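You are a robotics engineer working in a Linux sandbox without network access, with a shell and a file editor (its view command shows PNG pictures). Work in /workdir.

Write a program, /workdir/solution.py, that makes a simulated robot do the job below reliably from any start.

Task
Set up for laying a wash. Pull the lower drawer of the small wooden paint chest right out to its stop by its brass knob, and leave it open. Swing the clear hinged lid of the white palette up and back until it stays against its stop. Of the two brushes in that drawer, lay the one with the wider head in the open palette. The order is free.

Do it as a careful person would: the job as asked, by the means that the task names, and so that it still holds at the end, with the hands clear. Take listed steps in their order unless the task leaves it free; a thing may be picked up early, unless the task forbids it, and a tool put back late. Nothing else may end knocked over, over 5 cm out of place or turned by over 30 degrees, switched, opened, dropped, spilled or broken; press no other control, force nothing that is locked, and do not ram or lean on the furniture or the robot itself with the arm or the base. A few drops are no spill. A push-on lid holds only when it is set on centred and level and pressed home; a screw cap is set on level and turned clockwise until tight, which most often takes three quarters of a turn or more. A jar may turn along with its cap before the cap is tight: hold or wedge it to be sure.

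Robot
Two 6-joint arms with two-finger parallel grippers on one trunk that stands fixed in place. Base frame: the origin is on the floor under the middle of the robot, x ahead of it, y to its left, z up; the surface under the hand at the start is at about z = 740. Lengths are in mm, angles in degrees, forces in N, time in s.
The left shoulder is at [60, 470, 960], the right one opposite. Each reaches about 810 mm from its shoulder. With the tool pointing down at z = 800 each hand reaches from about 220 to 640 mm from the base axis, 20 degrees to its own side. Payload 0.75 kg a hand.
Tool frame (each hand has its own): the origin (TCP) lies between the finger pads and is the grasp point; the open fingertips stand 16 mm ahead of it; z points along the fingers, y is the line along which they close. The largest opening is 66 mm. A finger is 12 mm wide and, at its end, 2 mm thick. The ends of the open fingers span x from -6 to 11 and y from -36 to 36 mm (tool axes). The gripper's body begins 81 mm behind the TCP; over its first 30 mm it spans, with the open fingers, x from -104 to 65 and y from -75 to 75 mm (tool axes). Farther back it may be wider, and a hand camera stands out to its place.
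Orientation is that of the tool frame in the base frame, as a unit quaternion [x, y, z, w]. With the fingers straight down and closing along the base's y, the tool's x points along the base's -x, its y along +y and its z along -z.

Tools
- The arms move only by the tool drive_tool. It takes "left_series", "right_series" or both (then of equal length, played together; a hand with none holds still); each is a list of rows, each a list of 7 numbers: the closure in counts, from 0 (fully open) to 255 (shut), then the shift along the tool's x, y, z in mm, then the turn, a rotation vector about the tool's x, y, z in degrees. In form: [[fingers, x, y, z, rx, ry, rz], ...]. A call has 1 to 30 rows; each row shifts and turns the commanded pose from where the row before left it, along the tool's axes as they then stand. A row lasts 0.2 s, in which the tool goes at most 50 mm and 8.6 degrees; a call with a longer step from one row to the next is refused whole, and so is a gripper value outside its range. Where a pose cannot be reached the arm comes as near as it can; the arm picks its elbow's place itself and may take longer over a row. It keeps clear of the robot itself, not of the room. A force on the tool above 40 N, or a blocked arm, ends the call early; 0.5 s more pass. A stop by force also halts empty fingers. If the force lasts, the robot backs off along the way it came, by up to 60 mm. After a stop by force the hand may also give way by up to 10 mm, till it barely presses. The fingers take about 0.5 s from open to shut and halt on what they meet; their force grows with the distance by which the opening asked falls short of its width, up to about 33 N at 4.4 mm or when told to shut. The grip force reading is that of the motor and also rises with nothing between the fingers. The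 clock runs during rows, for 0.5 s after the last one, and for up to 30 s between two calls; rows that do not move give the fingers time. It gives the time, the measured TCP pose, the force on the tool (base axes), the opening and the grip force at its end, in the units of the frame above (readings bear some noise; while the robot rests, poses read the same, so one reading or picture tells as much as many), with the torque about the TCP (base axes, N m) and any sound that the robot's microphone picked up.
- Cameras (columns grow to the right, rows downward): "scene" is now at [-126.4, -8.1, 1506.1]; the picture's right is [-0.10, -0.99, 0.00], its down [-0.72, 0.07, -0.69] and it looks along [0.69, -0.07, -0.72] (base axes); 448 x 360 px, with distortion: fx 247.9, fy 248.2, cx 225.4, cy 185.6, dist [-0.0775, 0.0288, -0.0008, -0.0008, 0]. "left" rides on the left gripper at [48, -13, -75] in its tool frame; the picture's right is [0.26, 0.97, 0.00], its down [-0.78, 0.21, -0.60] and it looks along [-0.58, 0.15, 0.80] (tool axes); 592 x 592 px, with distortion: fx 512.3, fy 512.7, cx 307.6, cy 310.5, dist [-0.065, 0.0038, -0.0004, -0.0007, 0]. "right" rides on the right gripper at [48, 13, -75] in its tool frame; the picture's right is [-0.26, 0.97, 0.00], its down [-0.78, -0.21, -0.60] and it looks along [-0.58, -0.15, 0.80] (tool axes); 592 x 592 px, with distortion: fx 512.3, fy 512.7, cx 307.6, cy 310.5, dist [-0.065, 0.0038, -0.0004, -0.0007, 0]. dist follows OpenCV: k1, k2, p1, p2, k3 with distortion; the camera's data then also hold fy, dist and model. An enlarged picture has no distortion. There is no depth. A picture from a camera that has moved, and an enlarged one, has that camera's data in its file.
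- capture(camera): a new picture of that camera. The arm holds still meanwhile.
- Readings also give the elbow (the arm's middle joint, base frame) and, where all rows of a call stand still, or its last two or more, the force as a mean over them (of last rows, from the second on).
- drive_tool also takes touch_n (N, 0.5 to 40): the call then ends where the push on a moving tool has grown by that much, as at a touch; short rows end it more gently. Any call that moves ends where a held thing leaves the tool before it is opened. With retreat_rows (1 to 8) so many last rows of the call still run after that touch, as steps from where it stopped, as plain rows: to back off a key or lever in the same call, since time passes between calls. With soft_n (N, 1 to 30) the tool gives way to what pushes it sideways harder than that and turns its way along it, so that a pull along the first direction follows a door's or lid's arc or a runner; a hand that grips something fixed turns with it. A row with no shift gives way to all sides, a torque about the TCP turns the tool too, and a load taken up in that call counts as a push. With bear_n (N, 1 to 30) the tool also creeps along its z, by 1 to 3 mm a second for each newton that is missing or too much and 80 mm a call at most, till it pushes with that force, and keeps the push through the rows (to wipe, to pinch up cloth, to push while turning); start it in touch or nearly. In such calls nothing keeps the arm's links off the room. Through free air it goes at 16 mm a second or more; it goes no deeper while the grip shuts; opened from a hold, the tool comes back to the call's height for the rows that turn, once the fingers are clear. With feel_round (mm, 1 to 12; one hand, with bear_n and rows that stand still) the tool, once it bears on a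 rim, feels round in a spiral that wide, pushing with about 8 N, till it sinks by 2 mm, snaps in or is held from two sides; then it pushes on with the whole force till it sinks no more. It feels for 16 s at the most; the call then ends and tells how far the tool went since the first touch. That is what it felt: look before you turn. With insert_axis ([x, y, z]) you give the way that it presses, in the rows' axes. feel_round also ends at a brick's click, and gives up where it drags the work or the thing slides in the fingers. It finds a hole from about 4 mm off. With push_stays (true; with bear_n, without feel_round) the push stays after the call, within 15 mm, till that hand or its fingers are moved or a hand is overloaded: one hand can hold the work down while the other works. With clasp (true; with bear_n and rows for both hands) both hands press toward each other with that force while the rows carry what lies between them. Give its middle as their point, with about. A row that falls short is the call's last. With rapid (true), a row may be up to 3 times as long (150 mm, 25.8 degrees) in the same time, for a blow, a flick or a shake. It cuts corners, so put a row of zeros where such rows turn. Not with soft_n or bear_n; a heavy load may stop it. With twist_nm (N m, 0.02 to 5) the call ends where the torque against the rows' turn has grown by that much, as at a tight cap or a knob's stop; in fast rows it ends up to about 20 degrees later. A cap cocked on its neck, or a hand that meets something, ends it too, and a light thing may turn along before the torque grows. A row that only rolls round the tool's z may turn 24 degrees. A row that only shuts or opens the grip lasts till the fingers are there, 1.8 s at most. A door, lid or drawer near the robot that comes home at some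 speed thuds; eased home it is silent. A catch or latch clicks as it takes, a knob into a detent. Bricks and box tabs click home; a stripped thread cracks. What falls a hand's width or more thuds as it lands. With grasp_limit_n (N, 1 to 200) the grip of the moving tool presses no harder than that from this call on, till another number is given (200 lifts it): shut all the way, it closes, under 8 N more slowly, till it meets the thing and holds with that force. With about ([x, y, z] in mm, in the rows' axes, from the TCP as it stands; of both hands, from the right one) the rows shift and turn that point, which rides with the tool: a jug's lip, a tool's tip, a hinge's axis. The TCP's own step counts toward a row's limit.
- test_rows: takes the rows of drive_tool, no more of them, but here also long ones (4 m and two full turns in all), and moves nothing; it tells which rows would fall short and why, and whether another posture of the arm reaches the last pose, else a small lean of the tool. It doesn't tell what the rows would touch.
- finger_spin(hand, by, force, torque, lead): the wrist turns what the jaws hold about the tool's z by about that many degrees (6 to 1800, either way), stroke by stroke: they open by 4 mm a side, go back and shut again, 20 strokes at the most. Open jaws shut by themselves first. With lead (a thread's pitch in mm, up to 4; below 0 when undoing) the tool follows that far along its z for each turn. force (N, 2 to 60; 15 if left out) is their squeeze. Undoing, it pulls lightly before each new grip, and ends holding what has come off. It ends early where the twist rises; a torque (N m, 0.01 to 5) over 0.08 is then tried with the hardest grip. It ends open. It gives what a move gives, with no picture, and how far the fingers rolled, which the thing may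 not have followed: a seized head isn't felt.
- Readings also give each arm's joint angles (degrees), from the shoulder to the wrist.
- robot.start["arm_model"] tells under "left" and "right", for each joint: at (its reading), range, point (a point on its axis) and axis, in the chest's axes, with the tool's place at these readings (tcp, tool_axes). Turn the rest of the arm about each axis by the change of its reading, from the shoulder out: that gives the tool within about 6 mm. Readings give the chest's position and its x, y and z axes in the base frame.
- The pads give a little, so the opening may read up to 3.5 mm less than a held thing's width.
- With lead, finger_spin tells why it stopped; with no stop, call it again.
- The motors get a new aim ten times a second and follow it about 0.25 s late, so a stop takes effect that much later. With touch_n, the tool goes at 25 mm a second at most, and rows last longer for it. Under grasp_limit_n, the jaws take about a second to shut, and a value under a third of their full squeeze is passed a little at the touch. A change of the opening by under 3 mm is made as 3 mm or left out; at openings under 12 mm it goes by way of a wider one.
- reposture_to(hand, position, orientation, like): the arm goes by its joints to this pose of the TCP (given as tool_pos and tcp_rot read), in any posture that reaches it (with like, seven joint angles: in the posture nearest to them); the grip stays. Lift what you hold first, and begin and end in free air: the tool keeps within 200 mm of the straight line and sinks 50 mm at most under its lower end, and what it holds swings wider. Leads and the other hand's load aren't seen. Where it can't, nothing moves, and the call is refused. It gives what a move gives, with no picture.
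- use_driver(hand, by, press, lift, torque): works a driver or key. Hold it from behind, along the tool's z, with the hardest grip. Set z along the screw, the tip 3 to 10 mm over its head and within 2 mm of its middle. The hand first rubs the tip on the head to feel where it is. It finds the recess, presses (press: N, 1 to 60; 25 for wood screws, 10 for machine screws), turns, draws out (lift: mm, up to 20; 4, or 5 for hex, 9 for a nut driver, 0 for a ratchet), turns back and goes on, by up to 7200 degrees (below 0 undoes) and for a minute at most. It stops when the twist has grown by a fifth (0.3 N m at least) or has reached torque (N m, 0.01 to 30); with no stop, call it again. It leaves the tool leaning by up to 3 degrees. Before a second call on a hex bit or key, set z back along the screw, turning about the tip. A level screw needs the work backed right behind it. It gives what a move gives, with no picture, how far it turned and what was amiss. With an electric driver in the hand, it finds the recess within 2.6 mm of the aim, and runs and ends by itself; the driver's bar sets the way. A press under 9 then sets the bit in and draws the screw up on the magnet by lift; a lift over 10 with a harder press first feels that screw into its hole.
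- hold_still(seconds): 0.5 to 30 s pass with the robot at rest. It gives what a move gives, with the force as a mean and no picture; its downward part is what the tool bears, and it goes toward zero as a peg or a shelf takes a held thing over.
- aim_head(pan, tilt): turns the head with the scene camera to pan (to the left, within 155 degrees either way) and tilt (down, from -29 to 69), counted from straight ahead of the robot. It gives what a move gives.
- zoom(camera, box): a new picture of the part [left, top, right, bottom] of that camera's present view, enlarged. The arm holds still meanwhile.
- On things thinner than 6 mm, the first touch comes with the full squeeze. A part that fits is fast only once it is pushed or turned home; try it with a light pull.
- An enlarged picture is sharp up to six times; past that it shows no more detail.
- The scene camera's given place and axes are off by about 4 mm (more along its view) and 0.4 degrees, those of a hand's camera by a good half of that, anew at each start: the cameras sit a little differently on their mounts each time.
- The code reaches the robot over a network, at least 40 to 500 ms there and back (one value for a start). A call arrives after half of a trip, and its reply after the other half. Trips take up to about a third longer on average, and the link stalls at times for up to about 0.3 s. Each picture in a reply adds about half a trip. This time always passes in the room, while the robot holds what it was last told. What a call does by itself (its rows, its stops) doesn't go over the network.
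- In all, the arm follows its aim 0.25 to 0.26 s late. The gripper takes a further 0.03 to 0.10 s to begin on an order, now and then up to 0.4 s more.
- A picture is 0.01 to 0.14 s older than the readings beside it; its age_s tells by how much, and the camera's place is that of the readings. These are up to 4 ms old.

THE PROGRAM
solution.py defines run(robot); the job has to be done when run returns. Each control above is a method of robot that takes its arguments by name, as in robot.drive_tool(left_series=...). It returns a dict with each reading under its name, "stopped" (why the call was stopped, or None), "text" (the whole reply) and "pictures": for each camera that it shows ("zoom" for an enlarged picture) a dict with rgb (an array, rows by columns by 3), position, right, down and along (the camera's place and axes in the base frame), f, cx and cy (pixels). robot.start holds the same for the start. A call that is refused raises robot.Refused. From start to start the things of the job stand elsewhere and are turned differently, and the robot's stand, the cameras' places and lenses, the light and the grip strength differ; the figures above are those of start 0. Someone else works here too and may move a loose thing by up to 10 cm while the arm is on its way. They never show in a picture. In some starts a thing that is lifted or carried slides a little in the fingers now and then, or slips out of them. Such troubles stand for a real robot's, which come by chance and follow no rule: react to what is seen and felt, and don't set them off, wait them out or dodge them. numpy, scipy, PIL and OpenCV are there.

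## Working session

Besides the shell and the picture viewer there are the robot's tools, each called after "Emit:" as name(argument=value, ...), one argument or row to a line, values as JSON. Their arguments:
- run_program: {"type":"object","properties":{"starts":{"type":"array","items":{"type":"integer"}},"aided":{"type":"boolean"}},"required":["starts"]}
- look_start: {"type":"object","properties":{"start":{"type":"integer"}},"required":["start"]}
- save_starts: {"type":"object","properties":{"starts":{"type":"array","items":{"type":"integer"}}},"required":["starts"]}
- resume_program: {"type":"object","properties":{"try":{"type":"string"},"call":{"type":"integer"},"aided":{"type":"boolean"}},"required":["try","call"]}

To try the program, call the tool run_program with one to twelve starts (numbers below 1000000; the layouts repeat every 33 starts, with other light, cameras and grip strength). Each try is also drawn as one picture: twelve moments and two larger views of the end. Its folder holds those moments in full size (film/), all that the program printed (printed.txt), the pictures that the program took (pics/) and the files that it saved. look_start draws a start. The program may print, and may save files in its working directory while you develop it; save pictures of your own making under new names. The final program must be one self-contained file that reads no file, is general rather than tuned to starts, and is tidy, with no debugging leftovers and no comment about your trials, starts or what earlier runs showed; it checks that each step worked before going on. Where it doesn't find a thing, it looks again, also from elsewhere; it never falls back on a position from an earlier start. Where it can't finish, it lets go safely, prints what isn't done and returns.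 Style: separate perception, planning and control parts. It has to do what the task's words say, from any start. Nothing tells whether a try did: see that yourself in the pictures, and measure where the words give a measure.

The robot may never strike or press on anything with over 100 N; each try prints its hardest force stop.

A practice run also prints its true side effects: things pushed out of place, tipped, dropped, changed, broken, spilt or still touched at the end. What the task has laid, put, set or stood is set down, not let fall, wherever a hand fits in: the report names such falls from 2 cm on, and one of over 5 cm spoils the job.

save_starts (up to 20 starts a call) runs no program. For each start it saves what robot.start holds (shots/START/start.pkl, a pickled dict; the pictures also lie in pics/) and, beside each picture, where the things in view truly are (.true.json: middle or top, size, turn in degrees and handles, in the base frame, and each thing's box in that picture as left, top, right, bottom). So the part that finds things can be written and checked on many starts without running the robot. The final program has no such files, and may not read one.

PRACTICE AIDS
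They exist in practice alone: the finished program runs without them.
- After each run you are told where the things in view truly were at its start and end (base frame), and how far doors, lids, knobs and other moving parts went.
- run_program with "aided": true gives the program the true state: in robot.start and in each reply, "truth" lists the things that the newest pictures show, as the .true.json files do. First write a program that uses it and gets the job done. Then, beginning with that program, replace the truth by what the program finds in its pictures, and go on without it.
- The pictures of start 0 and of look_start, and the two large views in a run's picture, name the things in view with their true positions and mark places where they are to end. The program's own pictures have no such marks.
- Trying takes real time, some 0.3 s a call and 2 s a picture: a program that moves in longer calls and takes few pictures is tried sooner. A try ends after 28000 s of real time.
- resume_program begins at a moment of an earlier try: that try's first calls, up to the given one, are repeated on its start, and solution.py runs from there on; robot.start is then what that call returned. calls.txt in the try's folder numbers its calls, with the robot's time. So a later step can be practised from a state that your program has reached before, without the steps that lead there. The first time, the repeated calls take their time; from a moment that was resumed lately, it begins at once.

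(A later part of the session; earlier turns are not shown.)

```bash
cd /workdir; cat src/0_geometry.py src/1_perception.py
```

```text
"""Set up for laying a wash: open the palette and the lower drawer, lay the wide brush in the palette.

The parts are geometry, perception, planning, control and the job itself.
Lengths are in mm, angles in degrees, forces in N; poses are 4 x 4 matrices in the base frame.
"""
import contextlib
import itertools
from collections import namedtuple

import cv2
import numpy as np
from scipy import ndimage
from scipy.optimize import least_squares
from scipy.spatial.transform import Rotation

# ======================================================================================
# Geometry: the shapes of the things and of the arms
# ======================================================================================

TABLE_Z = 740.0

# Palette frame: origin under the tray's middle, x toward the lid's tab, z as in the base frame.
TRAY_HALF = np.array([107.0, 156.0])
TRAY_FLOOR = 744.0
TRAY_TOP = 773.0
RIM_HALF = np.array([105.5, 154.3])
RIM_Z = 771.0
DIVIDER_Y = 122.0
LID_HALF = np.array([112.0, 161.0])
LID_Z = (775.0, 787.0)
TAB_X = 127.0
HINGE = np.array([-113.0, 0.0, 753.0])
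LID_STOP = 109.0

# Chest frame: origin under the lower knob of the shut chest, x into the chest.
KNOB_Z = 781.0
UPPER_KNOB_Z = 847.0
KNOB_SIZE = 21.2
CHEST_FRONT = 19.0
BOARD_HALF = np.array([122.5, 192.5])
BOARD_MIDDLE = 128.0
BOARD_Z = 892.0
DRAWER_TRAVEL = 155.0
DRAWER_FLOOR = 756.0

# Brush frame: origin in the middle of the handle, x toward the head.
HANDLE_HALF = 74.0
HANDLE_RADIUS = 6.0
BRUSH_END = 136.0
WIDE_HEAD = 30.0

SIDES = {"left": 1.0, "right": -1.0}
FULL_OPENING = 66.0
TIP = 16.0
JOINT_LOW = np.array([-175.0, -104, 2, -175, -105, -175])
JOINT_HIGH = np.array([175.0, 70, 178, 175, 126, 175])
X, Y, Z = np.eye(3)


class Trouble(Exception):
    """A step did not work."""


def norm(v):
    return np.linalg.norm(v, axis=-1)


def unit(v):
    return v / norm(v)[..., None]


def wrap(angle):
    return (angle + 180.0) % 360.0 - 180.0


def azimuth(v):
    return np.degrees(np.arctan2(v[..., 1], v[..., 0]))


def points(x, y, z):
    return np.stack(np.broadcast_arrays(x, y, z), -1).astype(float)


def grid(*values):
    """Every combination of the values, one array for each argument."""
    return np.array(list(itertools.product(*values)), float).T


def spin(axis, angle):
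    a = np.radians(np.asarray(angle, float))[..., None, None]
    k = np.cross(np.eye(3), axis)
    return np.eye(3) + np.sin(a) * k + (1 - np.cos(a)) * (k @ k)


def pose(rot=np.eye(3), pos=np.zeros(3)):
    pos = np.asarray(pos, float)
    out = np.zeros(np.broadcast_shapes(rot.shape[:-2], pos.shape[:-1]) + (4, 4))
    out[..., :3, :3], out[..., :3, 3], out[..., 3, 3] = rot, pos, 1.0
    return out


def shift(by):
    return pose(pos=by)


def flat_pose(x, y, yaw):
    return pose(spin(Z, yaw), points(x, y, 0.0))


def yaw_of(frame):
    return azimuth(frame[..., :3, 0])


def turned_about(point, rot):
    return shift(point) @ pose(rot) @ shift(-point)


def small_turn(degrees):
    return Rotation.from_rotvec(np.radians(degrees)).as_matrix()


def turn_between(a, b):
    """The rotation vector that takes pose a to pose b, in a's axes."""
    return np.degrees(Rotation.from_matrix(a[:3, :3].T @ b[:3, :3]).as_rotvec())


def place(frame, local):
    """Points given in a frame, in the base frame."""
    return (frame[..., :3, :3] @ np.asarray(local, float)[..., None])[..., 0] + frame[..., :3, 3]


def apart(a, b):
    """How far two poses of a thing differ: distance, and difference in heading."""
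    return norm(a[..., :2, 3] - b[..., :2, 3]), abs(wrap(yaw_of(a) - yaw_of(b)))


def mismatch(a, b):
    """About how far the corners of a thing the size of the palette differ between two poses."""
    distance, turn = apart(a, b)
    return distance + 3 * turn


def blend(a, b, count):
    turn = turn_between(a, b)
    return np.array([pose(a[:3, :3] @ small_turn(turn * t), a[:3, 3] + (b - a)[:3, 3] * t)
                     for t in np.linspace(0, 1, count)])


def tool_rot(heading, dip, roll=0.0):
    """Fingers pointing along a heading and dipped below level; without roll the jaws close level."""
    return spin(Z, heading) @ spin(Y, dip) @ spin(X, roll) @ spin(Y, 90.0)


class ArmModel:
    """Kinematics of one arm. Its errors are six joint offsets, a shift of the shoulder,
    and a shift and a turn of the hand camera on its mount."""

    UPPER = np.array([59.55, 0.0, 300.0])
    FORE = 300.0
    HAND = 199.8

    def __init__(self, name, errors=np.zeros(15)):
        side = SIDES[name]
        self.name = name
        self.offsets = errors[:6]
        self.signs = np.array([-side, 1, 1, -side, 1, -side])
        self.shoulder = np.array([60.0, 470.0 * side, 960.0]) + errors[6:9]
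        self.lens = np.array([48.0, -13.0 * side, -75.0])
        self.gaze = np.array([-0.58, 0.15 * side, 0.80])
        self.mount = shift(errors[9:12]) @ turned_about(self.lens, small_turn(errors[12:]))

    def links(self, joints):
        """Tool pose, elbow and wrist at these joint readings."""
        a = np.moveaxis((joints + self.offsets) * self.signs, -1, 0)
        rot = spin(Z, a[0]) @ spin(Y, a[1])
        elbow = self.shoulder + rot @ self.UPPER
        rot = rot @ spin(Y, a[2] - 90)
        wrist = elbow + rot[..., 0] * self.FORE
        rot = rot @ spin(X, a[3]) @ spin(Y, a[4]) @ spin(X, a[5])
        return pose(rot @ spin(Y, 90), wrist + rot[..., 0] * self.HAND), elbow, wrist

    def tool(self, joints):
        return self.links(joints)[0]

    def solve(self, tool, bend):
        """Joint readings for tool poses, with the wrist bent one way (1) or the other (-1); NaN out of reach."""
        wrist = tool[..., :3, 3] - self.HAND * tool[..., :3, 2] - self.shoulder
        upper, out, span = norm(self.UPPER), norm(wrist[..., :2]), norm(wrist)
        span = np.where((span < upper + self.FORE - 3) & (span > 150), span, np.nan)
        rise = np.arctan2(wrist[..., 2], out) + np.arccos((upper**2 + span**2 - self.FORE**2) / (2 * upper * span))
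        fall = np.degrees(np.arctan2(upper * np.sin(rise) - wrist[..., 2], out - upper * np.cos(rise)))
        lean = np.degrees(np.arctan2(self.UPPER[2], self.UPPER[0]) - rise)
        m = spin(Y, -fall) @ spin(Z, -azimuth(wrist)) @ tool[..., :3, :3] @ spin(Y, -90)
        hand = np.degrees([np.arctan2(bend * m[..., 1, 0], -bend * m[..., 2, 0]),
                           bend * np.arccos(np.clip(m[..., 0, 0], -1, 1)),
                           np.arctan2(bend * m[..., 0, 1], bend * m[..., 0, 2])])
        return np.stack([azimuth(wrist), lean, fall - lean + 90, *hand], -1) * self.signs - self.offsets

    def levers(self, joints):
        """How far the fingertips go for a degree of each joint (6 x 3)."""
        tips = place(self.tool(joints + 0.01 * np.eye(7, 6)), TIP * Z)
        return (tips[:6] - tips[6]) / 0.01
# ======================================================================================
# Perception: from pictures to poses
# ======================================================================================


class View:
    """One picture with its camera."""

    def __init__(self, picture):
        u, _, vt = np.linalg.svd(np.array([picture[k] for k in ("right", "down", "along")], float).T)
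        self.rgb = np.ascontiguousarray(picture["rgb"], np.uint8)
        self.pose = pose(u @ vt, picture["position"])
        self.focal = np.array([picture["f"], picture.get("fy") or picture["f"]], float)
        self.centre = np.array([picture["cx"], picture["cy"]], float)
        self.size = np.array(self.rgb.shape[1::-1])
        self.dist = np.zeros(5) if picture.get("dist") is None else np.array(picture["dist"], float)

    @property
    def position(self):
        return self.pose[:3, 3]

    def _distort(self, xy):
        k1, k2, p1, p2 = self.dist[:4]
        x, y = xy[..., 0], xy[..., 1]
        r = np.minimum(x * x + y * y, 2.5)
        gain = 1 + k1 * r + k2 * r * r
        return np.stack([x * gain + 2 * p1 * x * y + p2 * (r + 2 * x * x),
                         y * gain + 2 * p2 * x * y + p1 * (r + 2 * y * y)], -1)

    def pixels(self, spots):
        local = (spots - self.position) @ self.pose[:3, :3]
        xy = np.clip(local[..., :2] / np.maximum(local[..., 2:], 1.0), -5, 5)
        return self._distort(xy) * self.focal + self.centre

    def rays(self, pixels):
        seen = (np.asarray(pixels, float) - self.centre) / self.focal
        xy = seen
        for _ in range(6):
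            xy = xy + seen - self._distort(xy)
        return unit(points(xy[..., 0], xy[..., 1], 1.0) @ self.pose[:3, :3].T)

    def colours(self, spots):
        """The colours seen at a two-dimensional array of places; NaN outside the picture."""
        uv = self.pixels(spots).astype(np.float32)
        return cv2.remap(self.rgb.astype(np.float32), uv[..., 0], uv[..., 1], cv2.INTER_LINEAR,
                         borderValue=(np.nan,) * 3)

    def box_around(self, spots):
        """A part of the picture, of the picture's own shape, that holds these places."""
        uv = self.pixels(spots).reshape(-1, 2)
        half = self.size / 2 * np.clip((np.ptp(uv, axis=0) / self.size).max(), 1 / 6, 1)
        middle = np.clip((uv.min(0) + uv.max(0)) / 2, half, self.size - half)
        return [float(v) for v in (*(middle - half), *(middle + half))]


def at_height(origin, rays, z):
    return origin + rays * (z - origin[2]) / rays[..., 2:]


def lightness(rgb):
    return np.log(rgb.min(-1) + 15.0)


def light_rectangles(view, half, z, count=3):
    """The likeliest poses of a light, level rectangle on a darker ground."""
    step, radius = 5.0, 130
    gaze = yaw_of(view.pose) + 90
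    middle = place(flat_pose(0, 0, gaze), 600 * X)
    ticks = np.arange(-radius, radius + 1) * step
    cells = np.rint(half / step).astype(int)
    found = []
    for yaw in gaze + np.arange(-90, 90, 3.0):
        frame = flat_pose(middle[0], middle[1], yaw)
        top = np.log(view.colours(place(frame, points(ticks[:, None], ticks, z))).mean(-1) + 15)
        sides = []
        for axis, sign in itertools.product((0, 1), (1, -1)):
            slope = np.nan_to_num(ndimage.gaussian_filter1d(top, 1.3, axis, order=1))
            edge = ndimage.uniform_filter1d(np.clip(sign * slope, -0.02, 0.08), 2 * cells[1 - axis], 1 - axis)
            sides.append(np.roll(ndimage.maximum_filter1d(edge, 3, axis), sign * cells[axis], axis))
        score = ndimage.gaussian_filter(np.sum(sides, 0), 1.0)
        i, j = np.unravel_index(score.argmax(), score.shape)
        found.append((score[i, j], frame @ flat_pose(ticks[i], ticks[j], 0)))
    best = []
    for _, frame in sorted(found, key=lambda item: -item[0]):
        if all(apart(frame, other)[0] > 40 or apart(frame, other)[1] > 8 for other in best):
            best.append(frame)
    return best[:count]


# ---- the palette ----

RimMarks = namedtuple("RimMarks", "origin rays normals")
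RIM_STRETCHES = 88


def mark_rim(view, palette, search):
    """Sight lines to the bright bead of the tray's rim, near where this pose puts it."""
    across = np.arange(-search - 5, search + 5.1, 0.25)
    spots, normals = [], []
    for normal in (X, -X, Y, -Y):
        along = np.cross(Z, normal)
        out, length = abs(normal[:2]) @ RIM_HALF, abs(along[:2]) @ RIM_HALF
        count = int(length // 10 - 1.5) * 2
        stations = (np.arange(count * 5) - count * 2.5 + 0.5) * 2
        strip = place(palette, RIM_Z * Z + stations[:, None, None] * along + (out + across)[:, None] * normal)
        profiles = np.median(lightness(view.colours(strip)).reshape(count, 5, -1), 1)
        slope = np.nan_to_num(ndimage.gaussian_filter1d(profiles, 2.5, order=1)) * 4
        rise, fall = np.maximum(slope, 0), np.maximum(-slope, 0)
        ridge = np.max([np.sqrt(np.roll(rise, k, 1) * np.roll(fall, -k, 1)) for k in range(7, 12)], 0)
        ridge = ndimage.gaussian_filter1d(ridge, 1.5) * (abs(across) <= search)
        for i in np.flatnonzero(ridge.max(1) > 0.025):
            spots.append(strip[5 * i + 2, ridge[i].argmax()])
            normals.append(normal[:2])
    return RimMarks(view.position, np.reshape(spots, (-1, 3)) - view.position, np.reshape(normals, (-1, 2)))


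def rim_misses(marks, palette):
    origin = place(np.linalg.inv(palette), marks.origin)
    spots = at_height(origin, marks.rays @ palette[:3, :3], RIM_Z)
    return (spots[:, :2] * marks.normals).sum(1) - abs(marks.normals) @ RIM_HALF


def fit_rim(view, guess, searches=(16, 6, 3)):
    """The level pose of the tray near a guess, and the share of its rim that bears it out."""
    def moved(x):
        return shift(x[3] * unit(place(guess, RIM_Z * Z) - view.position)) @ guess @ flat_pose(*x[:3])

    x = np.zeros(4)
    for search in searches:
        marks = mark_rim(view, moved(x), search)
        x = least_squares(lambda x: np.r_[rim_misses(marks, moved(x)), x * [0.002, 0.002, 0.002, 0.05]],
                          x, loss="cauchy", f_scale=search / 8).x
    return guess @ flat_pose(*x[:3]), (abs(rim_misses(marks, moved(x))) < 0.8).sum() / RIM_STRETCHES


def paint_at(view, frame, ys, z):
    """How much the colour varies along some strips across the tray."""
    rgb = np.log(view.colours(place(frame, points(np.arange(-80, 81, 2.0), ys[:, None], z))) + 15)
    return np.nan_to_num((rgb - rgb.mean(-1, keepdims=True)).std(1)).mean()


def face_tab(view, palette):
    """The tray's pose turned so that x points at the tab: the empty brush well then lies toward +y."""
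    well = np.arange(DIVIDER_Y + 5, RIM_HALF[1] - 5, 2.0)
    return min((palette, palette @ flat_pose(0, 0, 180)),
               key=lambda frame: sum(paint_at(view, frame, well, z) for z in (TABLE_Z + 5, RIM_Z)))


def vividness(view, palette):
    """How strong the paints' colours are; the shut lid veils them."""
    return paint_at(view, palette, np.arange(-120, 100, 2.0), TRAY_FLOOR)


# ---- the arms' own errors ----

def paint_features(view, palette):
    spots = points(np.arange(-160, 160, 0.7)[:, None], np.arange(-210, 210, 0.7), TABLE_Z + 6)
    grey = np.nan_to_num(view.colours(place(palette, spots))).mean(-1).astype(np.uint8)
    keys, codes = cv2.SIFT_create(contrastThreshold=0.015).detectAndCompute(grey, None)
    return np.array([spots[round(k.pt[1]), round(k.pt[0])] for k in keys]), codes


def match_paint(reference, view, palette):
    """Places on the tray's floor (palette frame) and the hand camera's sight lines to them, or None."""
    spots, codes = paint_features(view, palette)
    if len(spots) < 20:
        return None
    pairs = [(a.queryIdx, a.trainIdx) for a, b in cv2.BFMatcher().knnMatch(reference[1], codes, 2)
             if a.distance < 0.8 * b.distance]
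    if len(pairs) < 20:
        return None
    known, seen = reference[0][[i for i, _ in pairs]], spots[[j for _, j in pairs]]
    agree = cv2.findHomography(known[:, :2], seen[:, :2], cv2.RANSAC, 4.0)[1].ravel() > 0
    if agree.sum() < 20:
        return None
    return known[agree], place(palette, seen[agree]) - view.position


def fit_arm(name, looks, overview, palette):
    """An arm's true kinematics, from (joints, view) pairs in which its camera sees the tray.
    Also gives the share of the rim marks that the result explains."""
    spread = np.array([1.5, 0.5, 0.5, 3, 3, 3, 5, 5, 1, 1.5, 1.5, 1.5, 0.2, 0.2, 0.2])
    joints = np.array([q for q, _ in looks])
    read = ArmModel(name).tool(joints)

    def as_seen(errors):
        model = ArmModel(name, errors)
        return read @ np.linalg.inv(model.tool(joints) @ model.mount) @ palette

    def solve(misses, errors, scale):
        def cost(errors):
            m = np.concatenate(misses(as_seen(errors))) / scale
            return np.r_[0.5 * np.sign(m) * np.sqrt(np.log1p(m * m)), errors / spread]
        return least_squares(cost, errors, x_scale=spread, max_nfev=40).x

    def paint_misses(frames):
        return [(at_height(place(np.linalg.inv(f), view.position), m[1] @ f[:3, :3], TABLE_Z + 6) - m[0]).ravel()
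                for f, (_, view), m in zip(frames, looks, matches) if m]

    reference = paint_features(overview, palette)
    matches = [match_paint(reference, view, palette) for _, view in looks]
    if sum(m is not None for m in matches) < 3:
        return ArmModel(name), 0.0
    errors = solve(paint_misses, np.zeros(15), 15.0)
    for search in (6, 3):
        marks = [mark_rim(view, f, search) for (_, view), f in zip(looks, as_seen(errors))]
        errors = solve(lambda frames: list(map(rim_misses, marks, frames)), errors, search / 6)
    misses = np.concatenate(list(map(rim_misses, marks, as_seen(errors))))
    return ArmModel(name, errors), (abs(misses) < 0.8).mean()


# ---- the chest ----

def brassiness(rgb):
    red, green, blue = np.moveaxis(rgb + 4.0, -1, 0)
    return (green - blue) / (green + blue), (red - green) / (red + green)


def brass_blobs(rgb):
    yellow, red = brassiness(cv2.GaussianBlur(np.nan_to_num(rgb), (0, 0), 1.0))
    return ndimage.gaussian_filter(yellow - red, 5.0) - ndimage.gaussian_filter(yellow - red, 12.0)


def fit_chest(view, guess):
    """The chest's pose from the two knobs, one above the other, and the level seams of its front; or None."""
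    ys, zs = np.arange(-170, 170.1, 1.0), np.arange(TABLE_Z - 10, BOARD_Z - 20, 1.0)

    def front(frame, depth):
        return np.nan_to_num(view.colours(place(frame, points(depth, ys, zs[:, None]))))

    def seams(frame):
        return (np.diff(np.log(front(frame, CHEST_FRONT) + 15).mean(1), axis=0) ** 2).sum()

    chest = guess
    for _ in range(2):
        blobs = brass_blobs(front(chest, 0.0))
        gap = int(UPPER_KNOB_Z - KNOB_Z)
        pairs = np.minimum(blobs[:-gap], blobs[gap:])
        i, j = np.unravel_index(pairs.argmax(), pairs.shape)
        if pairs[i, j] < 0.03:
            return None
        knob = at_height(view.position, place(chest, [0, ys[j], zs[i]]) - view.position, KNOB_Z)
        chest = max(flat_pose(knob[0], knob[1], yaw_of(chest) + np.arange(-6, 6.1, 0.25)), key=seams)
    return chest


def measure_travel(view, chest):
    """How far the lower knob stands out from its shut place."""
    travels, ys = np.arange(-30, DRAWER_TRAVEL + 35), np.arange(-40, 41.0)
    blobs = brass_blobs(view.colours(place(chest, points(-travels[:, None], ys, KNOB_Z))))
    return travels[blobs[:, abs(ys) < 10].max(1).argmax()]


def find_knob(view, expected):
    """The middle of the brass knob that a hand camera sees near an expected place, or None."""
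    yellow, _ = brassiness(cv2.GaussianBlur(view.rgb.astype(np.float32), (0, 0), 1.2))
    across = unit(np.cross(Z, expected - view.position))
    knobs = []
    for level in np.arange(0.2, 0.4, 0.02):
        mask = cv2.morphologyEx((yellow > level).astype(np.uint8), cv2.MORPH_OPEN, np.ones((5, 5)))
        for contour in cv2.findContours(mask, cv2.RETR_EXTERNAL, cv2.CHAIN_APPROX_NONE)[0]:
            hull = cv2.convexHull(contour)
            m = cv2.moments(hull)
            if m["m00"] > max(900, 0.7 * np.pi * cv2.minEnclosingCircle(hull)[1] ** 2):
                sight = view.rays(np.array([m["m10"], m["m01"]]) / m["m00"])
                knobs.append(view.position + sight * KNOB_SIZE / np.ptp(view.rays(hull[:, 0]) @ across))
    knobs = [knob for knob in knobs if norm(knob - expected) < 18]
    return np.median(knobs, 0) if knobs else None


def track_chest(before, after, chest):
    """The chest's pose in a later view, from how far the board on its top has slid."""
    margin = 60
    xs, ys = (np.arange(-half - margin - 8, half + margin + 8) for half in BOARD_HALF)
    spots = place(chest, points(BOARD_MIDDLE + xs[:, None], ys[ys > -2 * margin], BOARD_Z))
    old, new = (np.nan_to_num(view.colours(spots)) for view in (before, after))
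    y, x = cv2.minMaxLoc(cv2.matchTemplate(new, old[margin:-margin, margin:-margin], cv2.TM_CCOEFF_NORMED))[3]
    return chest @ flat_pose(x - margin, y - margin, 0)


# ---- the brushes ----

Brush = namedtuple("Brush", "frame width")


def ferrule(view, frame):
    """How much brass there is beyond the handle's end at +x, and how wide it is where the bristles begin."""
    xs, ys = HANDLE_HALF + np.arange(6.0, 31), np.arange(-24, 25.0)
    yellow = np.nan_to_num(brassiness(view.colours(place(frame, points(xs[:, None], ys, 0))))[0])
    brass = ndimage.gaussian_filter(yellow, 1.0) - max(np.median(yellow[:, :6]), np.median(yellow[:, -6:]))
    level = brass[:, abs(ys) < 4].mean()
    return level, np.percentile((brass > abs(level) / 2).sum(1), 85)


def find_brushes(view, middle, radius):
    """The brushes that lie level around a place, known by their maroon handles; the widest head comes first."""
    step = 2.0
    ticks = np.arange(-radius, radius + 1, step)
    found = []
    for yaw in np.arange(0, 180, 2.0):
        frame = pose(spin(Z, yaw), middle)
        yellow, red = brassiness(view.colours(place(frame, points(ticks[:, None], ticks, 0))))
        maroon = cv2.GaussianBlur(np.nan_to_num(red - yellow), (0, 0), 1.2)
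        ridge = maroon - np.maximum(np.roll(maroon, 5, 1), np.roll(maroon, -5, 1))
        score = ndimage.uniform_filter(np.tanh(np.maximum(ridge, 0) / 0.15), (int(2 * HANDLE_HALF / step) + 1, 3))
        for i, j in np.argwhere((score > 0.4) & (score == ndimage.maximum_filter(score, (61, 9)))):
            found.append((score[i, j], frame @ flat_pose(ticks[i], ticks[j], 0)))
    brushes = []
    for _, frame in sorted(found, key=lambda item: -item[0]):
        if all((abs(place(np.linalg.inv(b.frame), frame[:3, 3]))[:2] > [120, 9]).any() for b in brushes):
            frame = max((frame, frame @ flat_pose(0, 0, 180)), key=lambda f: ferrule(view, f)[0])
            brushes.append(Brush(frame, ferrule(view, frame)[1]))
    return sorted(brushes, key=lambda brush: -brush.width)
```

```bash
cd /workdir; sed -n 1,270p src/2_planning.py
```

```text
# ======================================================================================
# Planning: from poses to joint paths
# ======================================================================================

# ---- what is in the way ----

Box = namedtuple("Box", "frame low high")
Move = namedtuple("Move", "name joints score")
FAR = 3000.0
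NO_LOAD = np.zeros((0, 3))
ROOM = [Box(pose(), (-FAR, -FAR, 0), (FAR, FAR, TABLE_Z))]
TABLE_EDGE = flat_pose(0, 0, -4.6) @ shift(-416 * X)
TRUNK = [Box(pose(), (-FAR, -620, 795), (177, 620, 835)),
         Box(pose(), (-FAR, -130, 0), (-30, 130, 1700)),
         *(Box(shift([60, 470 * side, 0]), (-150, -90, 800), (90, 90, 930)) for side in SIDES.values())]


def lid_frame(palette, angle):
    return palette @ turned_about(HINGE, spin(Y, -np.asarray(angle, float)))


def lid_angle_at(palette, tool):
    """The angle of a lid that passes between the fingers."""
    x, _, z = place(np.linalg.inv(palette), tool[:3, 3]) - HINGE
    return np.degrees(np.arctan2(z, x) - np.arcsin((np.mean(LID_Z) - HINGE[2]) / np.hypot(x, z)))


def palette_boxes(palette, angle):
    """The tray's walls with its narrow side well, and the lid with its tab."""
    (x, y), lid = TRAY_HALF, lid_frame(palette, angle)
    return [Box(palette, (x - 4, -y, 0), (x, y, TRAY_TOP)), Box(palette, (-x, -y, 0), (4 - x, y, TRAY_TOP)),
            Box(palette, (-x, DIVIDER_Y - 2, 0), (x, y, TRAY_TOP)), Box(palette, (-x, -y, 0), (x, 4 - y, TRAY_TOP)),
            Box(lid, (*-LID_HALF, LID_Z[0]), (*LID_HALF, LID_Z[1])), Box(lid, (x, -30, 778), (TAB_X, 30, 782))]


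def chest_boxes(chest):
    """The chest with its upper knob, and the things that lie and stand behind and beside it."""
    return [Box(chest, (CHEST_FRONT, -197, 0), (270, 197, BOARD_Z)),
            Box(chest, (3, -197, BOARD_Z - 8), (270, 197, BOARD_Z + 2)),
            Box(chest, (-10, -11, UPPER_KNOB_Z - 11), (CHEST_FRONT, 11, UPPER_KNOB_Z + 11)),
            Box(chest, (60, -FAR, 0), (FAR, -197, 1000)),
            Box(chest, (85, 197, 0), (FAR, FAR, 800)),
            Box(chest, (200, -FAR, 0), (FAR, FAR, FAR))]


def drawer_boxes(chest, travel):
    frame = chest @ shift(points(-np.asarray(travel, float), 0, 0))
    return [Box(frame, (CHEST_FRONT, -186, 0), (CHEST_FRONT + 12, 186, 813)),
            Box(frame, (CHEST_FRONT, 170, 0), (200, 186, 810)),
            Box(frame, (CHEST_FRONT, -186, 0), (200, -170, 810)),
            Box(frame, (-10, -11, KNOB_Z - 11), (CHEST_FRONT, 11, KNOB_Z + 11))]


def furniture(chest, travel):
    return [*TRUNK, *chest_boxes(chest), *drawer_boxes(chest, travel)]


def arm_boxes(model, joints):
    tool, elbow, wrist = model.links(joints)
    boxes = [Box(tool, (-28, -58, -70), (28, 58, TIP)), Box(tool, (-25, -77, -112), (66, 77, -70)),
             Box(tool, (-108, -45, -240), (45, 45, -77))]
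    for a, b in ((model.shoulder, elbow), (elbow, wrist)):
        rot = tool_rot(azimuth(b - a), -np.degrees(np.arcsin(unit(b - a)[2])))
        boxes.append(Box(pose(rot, a), (-55, -45, -30), (55, 45, norm(b - a) + 30)))
    return boxes


def finger_points(opening, backs=(0, 6, 14, 24, 36, 50, 70, 90)):
    """Points on the four long edges of both fingers (2 x n x 3, tool frame); the first four are the tip's."""
    back, edge, outer = grid(backs, (-1, 1), (0, 1))
    finger = points(edge * np.minimum(6 + 0.4 * back, 28),
                    opening / 2 + outer * np.minimum(2 + 0.46 * back, 26), TIP - back)
    return np.array([finger * [1, -1, 1], finger])


BODY = np.array([*((x, y, -95, 17) for x in (-6, 22) for y in (-60, -30, 0, 30, 60)),
                 (52, -13, -84, 14), (52, 13, -84, 14), (-80, 0, -105, 28), (-80, 0, -135, 28), (-45, 0, -125, 28),
                 (0, 0, -130, 38), (0, 0, -165, 40), (0, 0, -200, 42)], float)


def gaps(spots, boxes):
    """The distance of each spot from the nearest box; below zero inside one."""
    least = np.full(spots.shape[:-1], FAR)
    for frame, low, high in boxes:
        local = (spots - frame[..., None, :3, 3]) @ frame[..., :3, :3]
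        out = np.maximum(np.subtract(low, local), np.subtract(local, high))
        least = np.minimum(least, norm(np.maximum(out, 0)) + np.minimum(out.max(-1), 0))
    return least


def carried(tool, local):
    return local @ np.swapaxes(tool[..., :3, :3], -1, -2) + tool[..., None, :3, 3]


def clearance(model, joints, opening, boxes, work=(), load=NO_LOAD):
    """How far an arm and its load stay from the boxes; from the work, only the fingers need not."""
    tool, elbow, wrist = model.links(joints)
    along = np.linspace(0, 0.85, 6)[:, None]
    body = np.concatenate([carried(tool, BODY[:, :3]), elbow[..., None, :] + along * (wrist - elbow)[..., None, :]], -2)
    radii = np.r_[BODY[:, 3], [40.0] * len(along)]
    fingers = carried(tool, np.vstack([*finger_points(opening), load]))
    return np.minimum((gaps(body, [*boxes, *work]) - radii).min(-1), gaps(fingers, boxes).min(-1))


def rate_paths(model, tools, opening, boxes, work=(), cost=0.0, load=NO_LOAD):
    """Joint paths for candidate tool paths (k x n x 4 x 4), in both bends of the wrist, and a score for each:
    roomy and relaxed is high, impossible is minus infinity."""
    joints = np.concatenate([model.solve(tools, bend) for bend in (1, -1)])
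    spare = np.minimum(joints - JOINT_LOW, JOINT_HIGH - joints).min((1, 2))
    jumps = abs(np.diff(joints, axis=1, prepend=joints[:, :1])).max((1, 2))
    straight = abs(joints[..., 4]).min(1)
    able = np.flatnonzero((spare > 5) & (jumps < 50) & (straight > 10))
    score = np.full(len(joints), -np.inf)
    if len(able):
        room = clearance(model, joints[able], opening, boxes, work, load).min(1)
        strain = (np.maximum(55 - joints[able, :, 2].min(1), 0) * 0.4 + np.maximum(25 - straight[able], 0) * 0.5
                  + abs(joints[able][..., [3, 5]]).max(1).sum(-1) * 0.02)
        price = np.tile(np.broadcast_to(cost, len(tools)), 2)[able]
        score[able] = np.where(room > 3, np.minimum(room, 25) - strain - price, -np.inf)
    return joints, score


def best_path(model, tools, *conditions, **more):
    joints, score = rate_paths(model, tools, *conditions, **more)
    return Move(model.name, joints[score.argmax()], score.max())


def displaced(model, move, by):
    """The same move for a thing that has turned out to lie a little elsewhere."""
    joints = model.solve(shift(by) @ model.tool(move.joints), np.sign(move.joints[0, 4]))
    if np.isnan(joints).any():
        raise Trouble(f"the {model.name} arm does not reach that far")
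    return move._replace(joints=joints)


def at(moves, stage):
    return {move.name: move.joints[stage] for move in moves}


def score_of(move):
    return move.score


def total(moves):
    return sum(map(score_of, moves))


def shortfall(moves):
    return sum(min(move.score - 18, 0) for move in moves)


# ---- through free air ----

def plan_transit(model, start, goal, opening, boxes, load=NO_LOAD):
    """Joint waypoints from start to goal that keep clear of the boxes: the shortest of many tried detours."""
    weight = np.array([1, 1, 0.8, 0.3, 0.4, 0.2])
    ends = np.array([start, goal])
    tight = clearance(model, ends, opening, boxes, load=load) - 2

    def free(a, b):
        joints = np.linspace(a, b, int(norm((b - a) * weight) / 1.5) + 2)
        need = np.minimum((tight + 0.8 * norm((joints[:, None] - ends) * weight)).min(1), 30)
        return all((clearance(model, joints[::n], opening, boxes, load=load) >= need[::n]).all() for n in (6, 1))

    chance = np.random.default_rng(0)
    routes = [ends]
    for reach in np.linspace(0.15, 1.5, 400):
        detours = ends + reach * (chance.normal(size=(2, 6)) * [12, 10, 15, 25, 25, 15] + [0, -35, 10, 0, 0, 0])
        routes.append(np.array([start, *np.clip(detours, JOINT_LOW + 15, JOINT_HIGH - 15), goal]))
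    for route in routes:
        if all(map(free, route[:-1], route[1:])):
            return route
    raise Trouble(f"the {model.name} arm finds no free way")


def plan_escape(model, joints, opening, boxes):
    """A short way back and up for a hand that is close to something."""
    if clearance(model, joints, opening, boxes) < 20:
        for back, up in ((60, 40), (30, 60), (0, 70), (60, 0), (25, 25)):
            tools = shift(points(0, 0, [0, 0, up])) @ model.tool(joints) @ shift(points(0, 0, [-back / 2, -back, -back]))
            path = model.solve(tools, np.sign(joints[4]))
            room = clearance(model, np.vstack([joints, path]), opening, boxes)
            if abs(path - joints).max() < 45 and room.min() > min(room[0], 8) - 4:
                return path
    return joints


def parked(model):
    return model.solve(pose(tool_rot(0, 90), [300, 640 * SIDES[model.name], 1080]), 1)


def plan_looks(model, target, distance, boxes, count):
    """Joints from which the hand camera sees a target: the easiest, then those most unlike the ones before."""
    heading, dip, roll = grid(np.arange(-60, 61, 20), np.arange(30, 131, 20), np.arange(-180, 180, 45))
    rot = tool_rot(azimuth(target - model.shoulder) + heading, dip, roll)
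    rot = rot[(rot @ model.gaze)[:, 2] < -0.6]
    tools = pose(rot, target - rot @ (model.lens + distance * model.gaze))[:, None]
    joints, score = rate_paths(model, tools, FULL_OPENING, boxes)
    good = np.argsort(-score)[:(score > score.max() - 6).sum()]
    joints = joints[good, 0]
    joints = joints[clearance(model, joints, FULL_OPENING, boxes) > 45]
    chosen = list(joints[:1])
    while 0 < len(chosen) < min(count, len(joints)):
        chosen.append(joints[norm((joints[:, None] - chosen) * [2, 2, 2, 1, 1, 0.7]).min(1).argmax()])
    return chosen


def through(*stretches):
    """Candidate tool paths (k x n x 4 x 4) from single poses and from stretches of poses."""
    return np.concatenate([s if s.ndim == 4 else s[:, None] for s in stretches], 1)


# ---- the palette between both hands ----

def hands_along(models, palette, side):
    """The arms for a front corner of the palette and for the rear corner across from it."""
    diagonal = palette[:3, :3] @ points(TRAY_HALF[0], side * TRAY_HALF[1], 0)
    return sorted(models.values(), key=lambda model: -model.shoulder @ diagonal)


def plan_fork(model, corner, way, boxes):
    """A steep hand takes a corner of the lid between its open fingers and stays with it along the palette's way.
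    The path runs: above, off, on at each pose of the way, off, above."""
    out = unit(points(*corner, 0))
    dip, roll, lean = grid((55, 70, 80, 92, 104, 116), (0, 180), (0, -18, 18))
    spot = points(*(corner * LID_HALF), LID_Z[1] - 3) - out * (FULL_OPENING / 2 + 3)
    on = (pose(spin(out, lean) @ tool_rot(azimuth(-out), dip, roll), spot)
          @ shift(points(16 * np.cos(np.radians(roll)), 0, 25 - TIP)))
    off, above = shift(14 * out) @ on, shift(14 * out + 70 * Z) @ on
    tools = through(way[0] @ above, way[0] @ off, way @ on[:, None], way[-1] @ off, way[-1] @ above)
    cost = abs(dip - 70) * (0.3 if corner[0] > 0 else 0.15) + abs(lean) * 0.15
    return best_path(model, tools, FULL_OPENING, boxes, ROOM, cost)


def plan_shove(models, start, goal, boxes):
    """Both hands slide the palette, held by two opposite corners."""
    way = blend(start, goal, 4)
    return max(([plan_fork(model, sign * np.array([1, side]), way, boxes)
                 for sign, model in zip((1, -1), hands_along(models, way[1], side))] for side in (1, -1)), key=total)


def plan_pry(models, palette, boxes):
    """The lid's catch is stronger than the tray is heavy, and only the pads grip the tray. So one open hand takes
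    a front corner, holds the side wall down with one pad and rolls until its other finger has raised the lid's edge.
    The other hand backs the opposite corner. The paths run: above, off, on (through the roll), off, above."""
    toe, dips, rolls = 21.0, np.array([36.0, 39, 42]), np.linspace(9, 31, 4)
    work = [*ROOM, *palette_boxes(palette, 0)]
    options = []
    for side in (1, -1):
        front, rear = hands_along(models, palette, side)
        rot = spin(X, -side * rolls) @ tool_rot(180 + side * toe, dips[:, None])
        pad, lifter = points(0, -side * FULL_OPENING / 2, TIP), points(-6, side * FULL_OPENING / 2, TIP)
        spot = points(TRAY_HALF[0] - 1 - (rot[:, :1] @ (lifter - pad))[..., 0], side * TRAY_HALF[1], TABLE_Z + 12)
        on = pose(rot, spot) @ shift(-pad)
        off, above = shift([15, 15 * side, 2]), shift([28, 28 * side, 70])
        tools = through(above @ on[:, 0], off @ on[:, 0], on, off @ on[:, -1], above @ on[:, -1])
        options.append([best_path(front, palette @ tools, FULL_OPENING, boxes, work, (dips - 48) * 2),
                        plan_fork(rear, -np.array([1, side]), np.array([palette] * len(rolls)), boxes)])
    return max(options, key=total)


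# ---- the lid and the drawer ----

def plan_stretch(model, palette, first, last, boxes):
    """Open jaws straddle the lid's edge from one angle to another: one finger lifts the lid, the other eases it down
    beyond its balance. The path runs: four poses that lead in, seven along the arc, and out."""
    edges = np.array([(TAB_X, 0, 0), *((LID_HALF[0], side * 125, 0) for side in (1, -1)),
                      *((80, side * LID_HALF[1], 90 * side) for side in (1, -1))])
    edge, roll, skew, tilt, end_skew, end_tilt = grid(range(len(edges)), (90, -90), (0, -30, 30),
                                                      (0, 30) if first else (10,), (0, -35, 35), (-40, -15, 10))
```

```bash
cd /workdir; sed -n 271,520p src/2_planning.py
```

```text
    rim = flat_pose(*edges[edge.astype(int)].T)
    angles = np.linspace(max(first, 20), last, 7)
    rot = (spin(Y, -np.linspace(tilt, end_tilt, 7).T)
           @ tool_rot(180 + np.linspace(skew, end_skew, 7).T, 0, roll[:, None]))
    lower_tip = shift(points(0, np.sign(roll) * FULL_OPENING / 2, -TIP))
    brink = 6 * np.sin(np.radians(abs(skew))) - 11 * (edge == 0)
    bearing = pose(rot, points(brink - 1, 0, LID_Z[0])[:, None]) @ shift(13 * Z) @ lower_tip[:, None]
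    balanced = np.clip((angles - 55) / 25, first > 0, 1)[:, None, None]
    hold = bearing + balanced * (pose(rot, [-22, 0, np.mean(LID_Z)]) - bearing)
    arc = lid_frame(pose(), angles) @ rim[:, None] @ hold
    if first:
        lead = [arc[:, 0] @ shift(-back * Z) for back in (80, 60, 40, 20)]
    else:
        rot = spin(Y, -17) @ tool_rot(180 + skew, 0, roll)
        lead = [rim @ pose(rot, points(brink + out, 0, z)) @ lower_tip
                for out, z in ((45, 835), (26, 768), (-1, 776), (-9, 793))]
    tools = palette @ through(*lead, arc, arc[:, -1] @ shift(-70 * Z))
    work = [*ROOM, *palette_boxes(palette, np.r_[[first] * 4, angles, last])]
    cost = 5 * (edge > 0) * (not first) + 0.08 * (abs(skew) + abs(end_tilt)) + 0.04 * abs(end_skew - skew) - 18
    return best_path(model, tools, FULL_OPENING, boxes, work, cost)


def plan_swing(models, palette, boxes):
    """One stretch if an arm can follow the lid all the way; else one arm hands the lid over to the other."""
    options = [[plan_stretch(model, palette, 0, LID_STOP, boxes)] for model in models.values()]
    for angle, (lifter, taker) in itertools.product((55, 35), itertools.permutations(models.values())):
        if max(map(shortfall, options)) > -8:
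            break
        lift = plan_stretch(lifter, palette, 0, angle, boxes)
        if lift.score > -np.inf:
            held = [box for joints in lift.joints[-2:] for box in arm_boxes(lifter, joints)]
            options.append([lift, plan_stretch(taker, palette, angle, LID_STOP, [*boxes, *held])])
    return max(options, key=lambda moves: shortfall(moves) - 4 * len(moves))


KNOB_OPENING = 44.0
PULLS = np.array([0, 25, 70, 115, DRAWER_TRAVEL + 9, DRAWER_TRAVEL + 20])


def plan_pull(models, chest, travel, boxes):
    """The path runs: off the knob, on it through the pulls that are still to be made, and up."""
    heading, dip = grid((0, -10, 10), (28, 36, 44, 52))
    travels = np.maximum(PULLS, travel)
    on = pose(tool_rot(heading, dip)[:, None], points(-travels - 3, 0, KNOB_Z))
    tools = chest @ through(on[:, 0] @ shift(-60 * Z), on, shift([-15, 0, 50]) @ on[:, -1])
    work = [*ROOM, *chest_boxes(chest), *drawer_boxes(chest, np.r_[travel, travels, DRAWER_TRAVEL])]
    cost = abs(heading) * 0.4 + (dip - 28) * 0.25 - 8
    return max((best_path(model, tools, KNOB_OPENING, boxes, work, cost) for model in models.values()), key=score_of)


def plan_opening(models, palette, chest):
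    """Whether the drawer had better be pulled before the lid is swung, and the moves for both."""
    options = []
    for travel, angle in ((0, LID_STOP), (DRAWER_TRAVEL, 0)):
        moves = [plan_pull(models, chest, 0, [*TRUNK, *palette_boxes(palette, angle)])]
        if moves[0].score > -np.inf:
            moves += plan_swing(models, palette, furniture(chest, travel))
        options.append((travel > 0, moves))
        if shortfall(moves) > -4:
            break
    return max(options, key=lambda option: shortfall(option[1]))


# ---- where the palette should lie ----

NEAR_ENOUGH = 10.0


def outline(half, z, count=9):
    ticks = np.linspace(-1, 1, count)
    return np.vstack([points(a * half[0], b * half[1], z) for s in (1, -1) for a, b in ((s, ticks), (ticks, s))])


def places_around(frame, distances, turns):
    distance, bearing, turn = grid(distances, np.arange(0, 360, 30), turns)
    keep = (distance > 0) | (bearing == 0)
    return (shift(spin(Z, bearing)[..., 0] * distance[:, None]) @ frame @ flat_pose(0, 0, turn))[keep]


def supported(places, home, chest):
    """Whether places lie well within the table's front edge, or no nearer to it than the palette was."""
    def depth(frames):
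        return place(np.linalg.inv(chest @ TABLE_EDGE), frames[..., :3, 3])[..., 0]
    return depth(places) >= min(depth(home), 95) - 1


def best_place(models, palette, places, bonus, merit, boxes):
    """The place that is best for the next steps, counting the effort and the risk of getting there."""
    distance, turn = apart(places, palette)
    away = mismatch(places, palette) > NEAR_ENOUGH
    bonus = bonus - distance * 0.04 - turn * 0.06 - 6 * away
    best, most = None, -np.inf
    for i in np.argsort(-bonus):
        if bonus[i] <= most + 4:
            break
        worth = bonus[i]
        for moves in merit(places[i]):
            worth += shortfall(moves)
            if worth <= most:
                break
        if worth > most and away[i]:
            worth += shortfall(plan_shove(models, palette, places[i], boxes))
        if worth > most:
            best, most = places[i], worth
    return best


def plan_open_place(models, palette, home, chest, boxes):
    """Where the palette is to end: near its own place, with room for its lid and for the open drawer."""
    def merit(spot):
        yield plan_opening(models, spot, chest)[1]

    around = furniture(chest, DRAWER_TRAVEL + 4)
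    corners = np.vstack([place(box.frame, grid(*zip(np.maximum(box.low, [-FAR, -FAR, TRAY_TOP]), box.high)).T)
                         for box in drawer_boxes(chest, DRAWER_TRAVEL + 4)])
    shape = np.vstack([*carried(lid_frame(pose(), [0, 3, 10, 20, 60, 100, LID_STOP]),
                                np.vstack([outline(LID_HALF, LID_Z[1]), points(TAB_X, [-30, 30], 780)]))])
    for distances in ((0, 15, 30, 42), (60, 85, 110, 140, 170)):
        places = places_around(home, distances, np.arange(-24, 25, 8))
        distance, turn = apart(palette, home)
        if distance < distances[-1] + 5 and turn < 27:
            places = np.concatenate([[palette], places])
        room = np.minimum(gaps(carried(places, shape), around).min(-1),
                          gaps(np.array([corners] * len(places)), palette_boxes(places, LID_STOP)).min(-1))
        bonus = np.where((room > 4) & supported(places, home, chest),
                         np.minimum(room, 18) - np.maximum(apart(places, home)[0] - 32, 0) * 0.3, -np.inf)
        spot = best_place(models, palette, places, bonus, merit, boxes)
        if spot is not None:
            return spot
    raise Trouble("there is no place where the palette can stand open")


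def plan_pry_place(models, palette, end, chest, boxes):
    """Where the catch is to be undone; if it can be, where the palette is or where it is to end."""
    def merit(spot):
        yield plan_pry(models, spot, boxes)
        if mismatch(spot, end) > NEAR_ENOUGH:
            yield plan_shove(models, spot, end, boxes)

    places = np.concatenate([[end], places_around(palette, (0, 35, 70, 110), np.arange(-48, 49, 12))])
    way = np.array([blend(palette, spot, 4)[1:] for spot in places])
    room = gaps(carried(way, outline(LID_HALF, LID_Z[0])), boxes).min((1, 2))
    bonus = np.where((room > 15) & supported(places, palette, chest), -4.0 * (mismatch(places, end) > 1), -np.inf)
    spot = best_place(models, palette, places, bonus, merit, boxes)
    if spot is None:
        raise Trouble("the hands cannot get at the palette's corners")
    return spot


# ---- the brush ----

BRUSH_OPENING = 24.0
BRUSH_OUTLINE = np.vstack([points(np.linspace(-HANDLE_HALF, HANDLE_HALF, 7), 0, 0),
                           points(*grid((HANDLE_HALF + 30, BRUSH_END), (-WIDE_HEAD / 2, WIDE_HEAD / 2)), 0)])
GRIP_STATIONS = (38.0, 6.0)
EASY_SCORE = 8.0


def floor_at(spot, palette, chest):
    in_tray, in_chest = (place(np.linalg.inv(frame), spot)[:2] for frame in (palette, chest))
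    if (abs(in_tray) < TRAY_HALF).all():
        return TRAY_FLOOR
    return DRAWER_FLOOR if in_chest[0] > CHEST_FRONT - DRAWER_TRAVEL and abs(in_chest[1]) < 180 else TABLE_Z


def lies_in_tray(brush, palette):
    return (abs(place(np.linalg.inv(palette) @ brush, BRUSH_OUTLINE)[:, :2]) < TRAY_HALF + 4).all()


def holds_brush(width):
    return 4 < width < 2 * HANDLE_RADIUS + 5


def brush_grips(station):
    """Tool poses in the brush frame that pinch the handle there, with the fingertips down at the floor."""
    tilt, lean, flip = grid(np.arange(-36, 37, 12), np.arange(-12, 13, 4), (0, 180))
    rot = spin(X, lean) @ tool_rot(0, 90 + tilt, flip)
    return pose(rot, points(station, 0, 5 * np.sin(np.radians(abs(tilt))) - HANDLE_RADIUS)) @ shift(-TIP * Z)


def descents(tools):
    return shift(points(0, 0, [90, 55, 25, 0])) @ tools.reshape(-1, 1, 4, 4)


def rate_grips(model, brushes, grips, boxes):
    """A score for each place of the brush with each grip."""
    score = rate_paths(model, descents(brushes[:, None] @ grips), BRUSH_OPENING, boxes, ROOM)[1]
    return score.reshape(2, len(brushes), len(grips)).max(0) - abs(grips[:, :2, 2]) @ [2, 4]


def tray_places(palette, boxes):
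    """Places for the brush on the tray's floor, and what each costs for being near a wall or off the middle."""
    x, turn, end = grid((0, -25, 25, -50, 50), np.arange(-45, 46, 15), (90, -90))
    places = palette @ pose(spin(Z, turn + end), points(x, (DIVIDER_Y - TRAY_HALF[1]) / 2, TRAY_FLOOR + HANDLE_RADIUS))
    places = places @ shift((HANDLE_HALF - BRUSH_END) / 2 * X)
    room = gaps(carried(places, BRUSH_OUTLINE), boxes).min(-1)
    return places[room > 16], (abs(x) * 0.1 + np.maximum(28 - room, 0) * 0.4)[room > 16]


def rate_laying(model, grips, palette, boxes):
    places, cost = tray_places(palette, boxes)
    return (rate_grips(model, places, grips, boxes) - cost[:, None]).max(0)


def plan_pick(models, brush, palette, boxes):
    """The grip and the way down to the brush; a grip that also serves to lay it in the tray is preferred."""
    grips = brush_grips(GRIP_STATIONS[0])
    options = []
    for model in models.values():
        score = rate_grips(model, brush[None], grips, boxes)[0]
        able = score > -np.inf
        if able.any():
            score[able] += 0.15 * np.clip(rate_laying(model, grips[able], palette, boxes), 0, 20)
            grip = grips[score.argmax()]
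            options.append((score.max(), grip, best_path(model, descents(brush @ grip), BRUSH_OPENING, boxes, ROOM)))
    if not options:
        raise Trouble("no hand can get at the brush")
    return max(options, key=lambda option: option[0])[1:]


def plan_lay(model, grip, palette, boxes):
    places, cost = tray_places(palette, boxes)
    return best_path(model, descents(places @ grip), BRUSH_OPENING, boxes, ROOM, cost)


def plan_meeting(giver, grip, taker, palette, boxes):
    """The hands face each other and the taker pinches the handle beside the giver's fingers.
    Gives the taker's grip and both moves; the paths run: off, on."""
    grips = brush_grips(max(GRIP_STATIONS, key=lambda station: abs(station - place(grip, TIP * Z)[0])))
    new_grip = grips[rate_laying(taker, grips, palette, boxes).argmax()]
    x, z, heading, roll = grid((330, 420), (900, 980, 1060, 1140), (0, -25, 25), np.arange(0, 360, 45))
    brushes = pose(tool_rot(90 * SIDES[giver.name] + heading, 0, roll), points(x, 0, z))
    boxes = [*boxes, *ROOM]
    cost = np.where(gaps(carried(brushes, BRUSH_OUTLINE), boxes).min(-1) > 40, (z - 900) * 0.02, np.inf)
    rated = [rate_paths(model, through(brushes @ hold @ shift(-70 * Z), brushes @ hold), KNOB_OPENING, boxes, cost=cost)
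             for model, hold in ((giver, grip), (taker, pose(spin(X, 180)) @ new_grip @ shift(6 * Z)))]
    i = sum(score.reshape(2, -1).max(0) for _, score in rated).argmax()
    return new_grip, [max((Move(model.name, joints[k], score[k]) for k in (i, i + len(brushes))), key=score_of)
                      for model, (joints, score) in zip((giver, taker), rated)]
```

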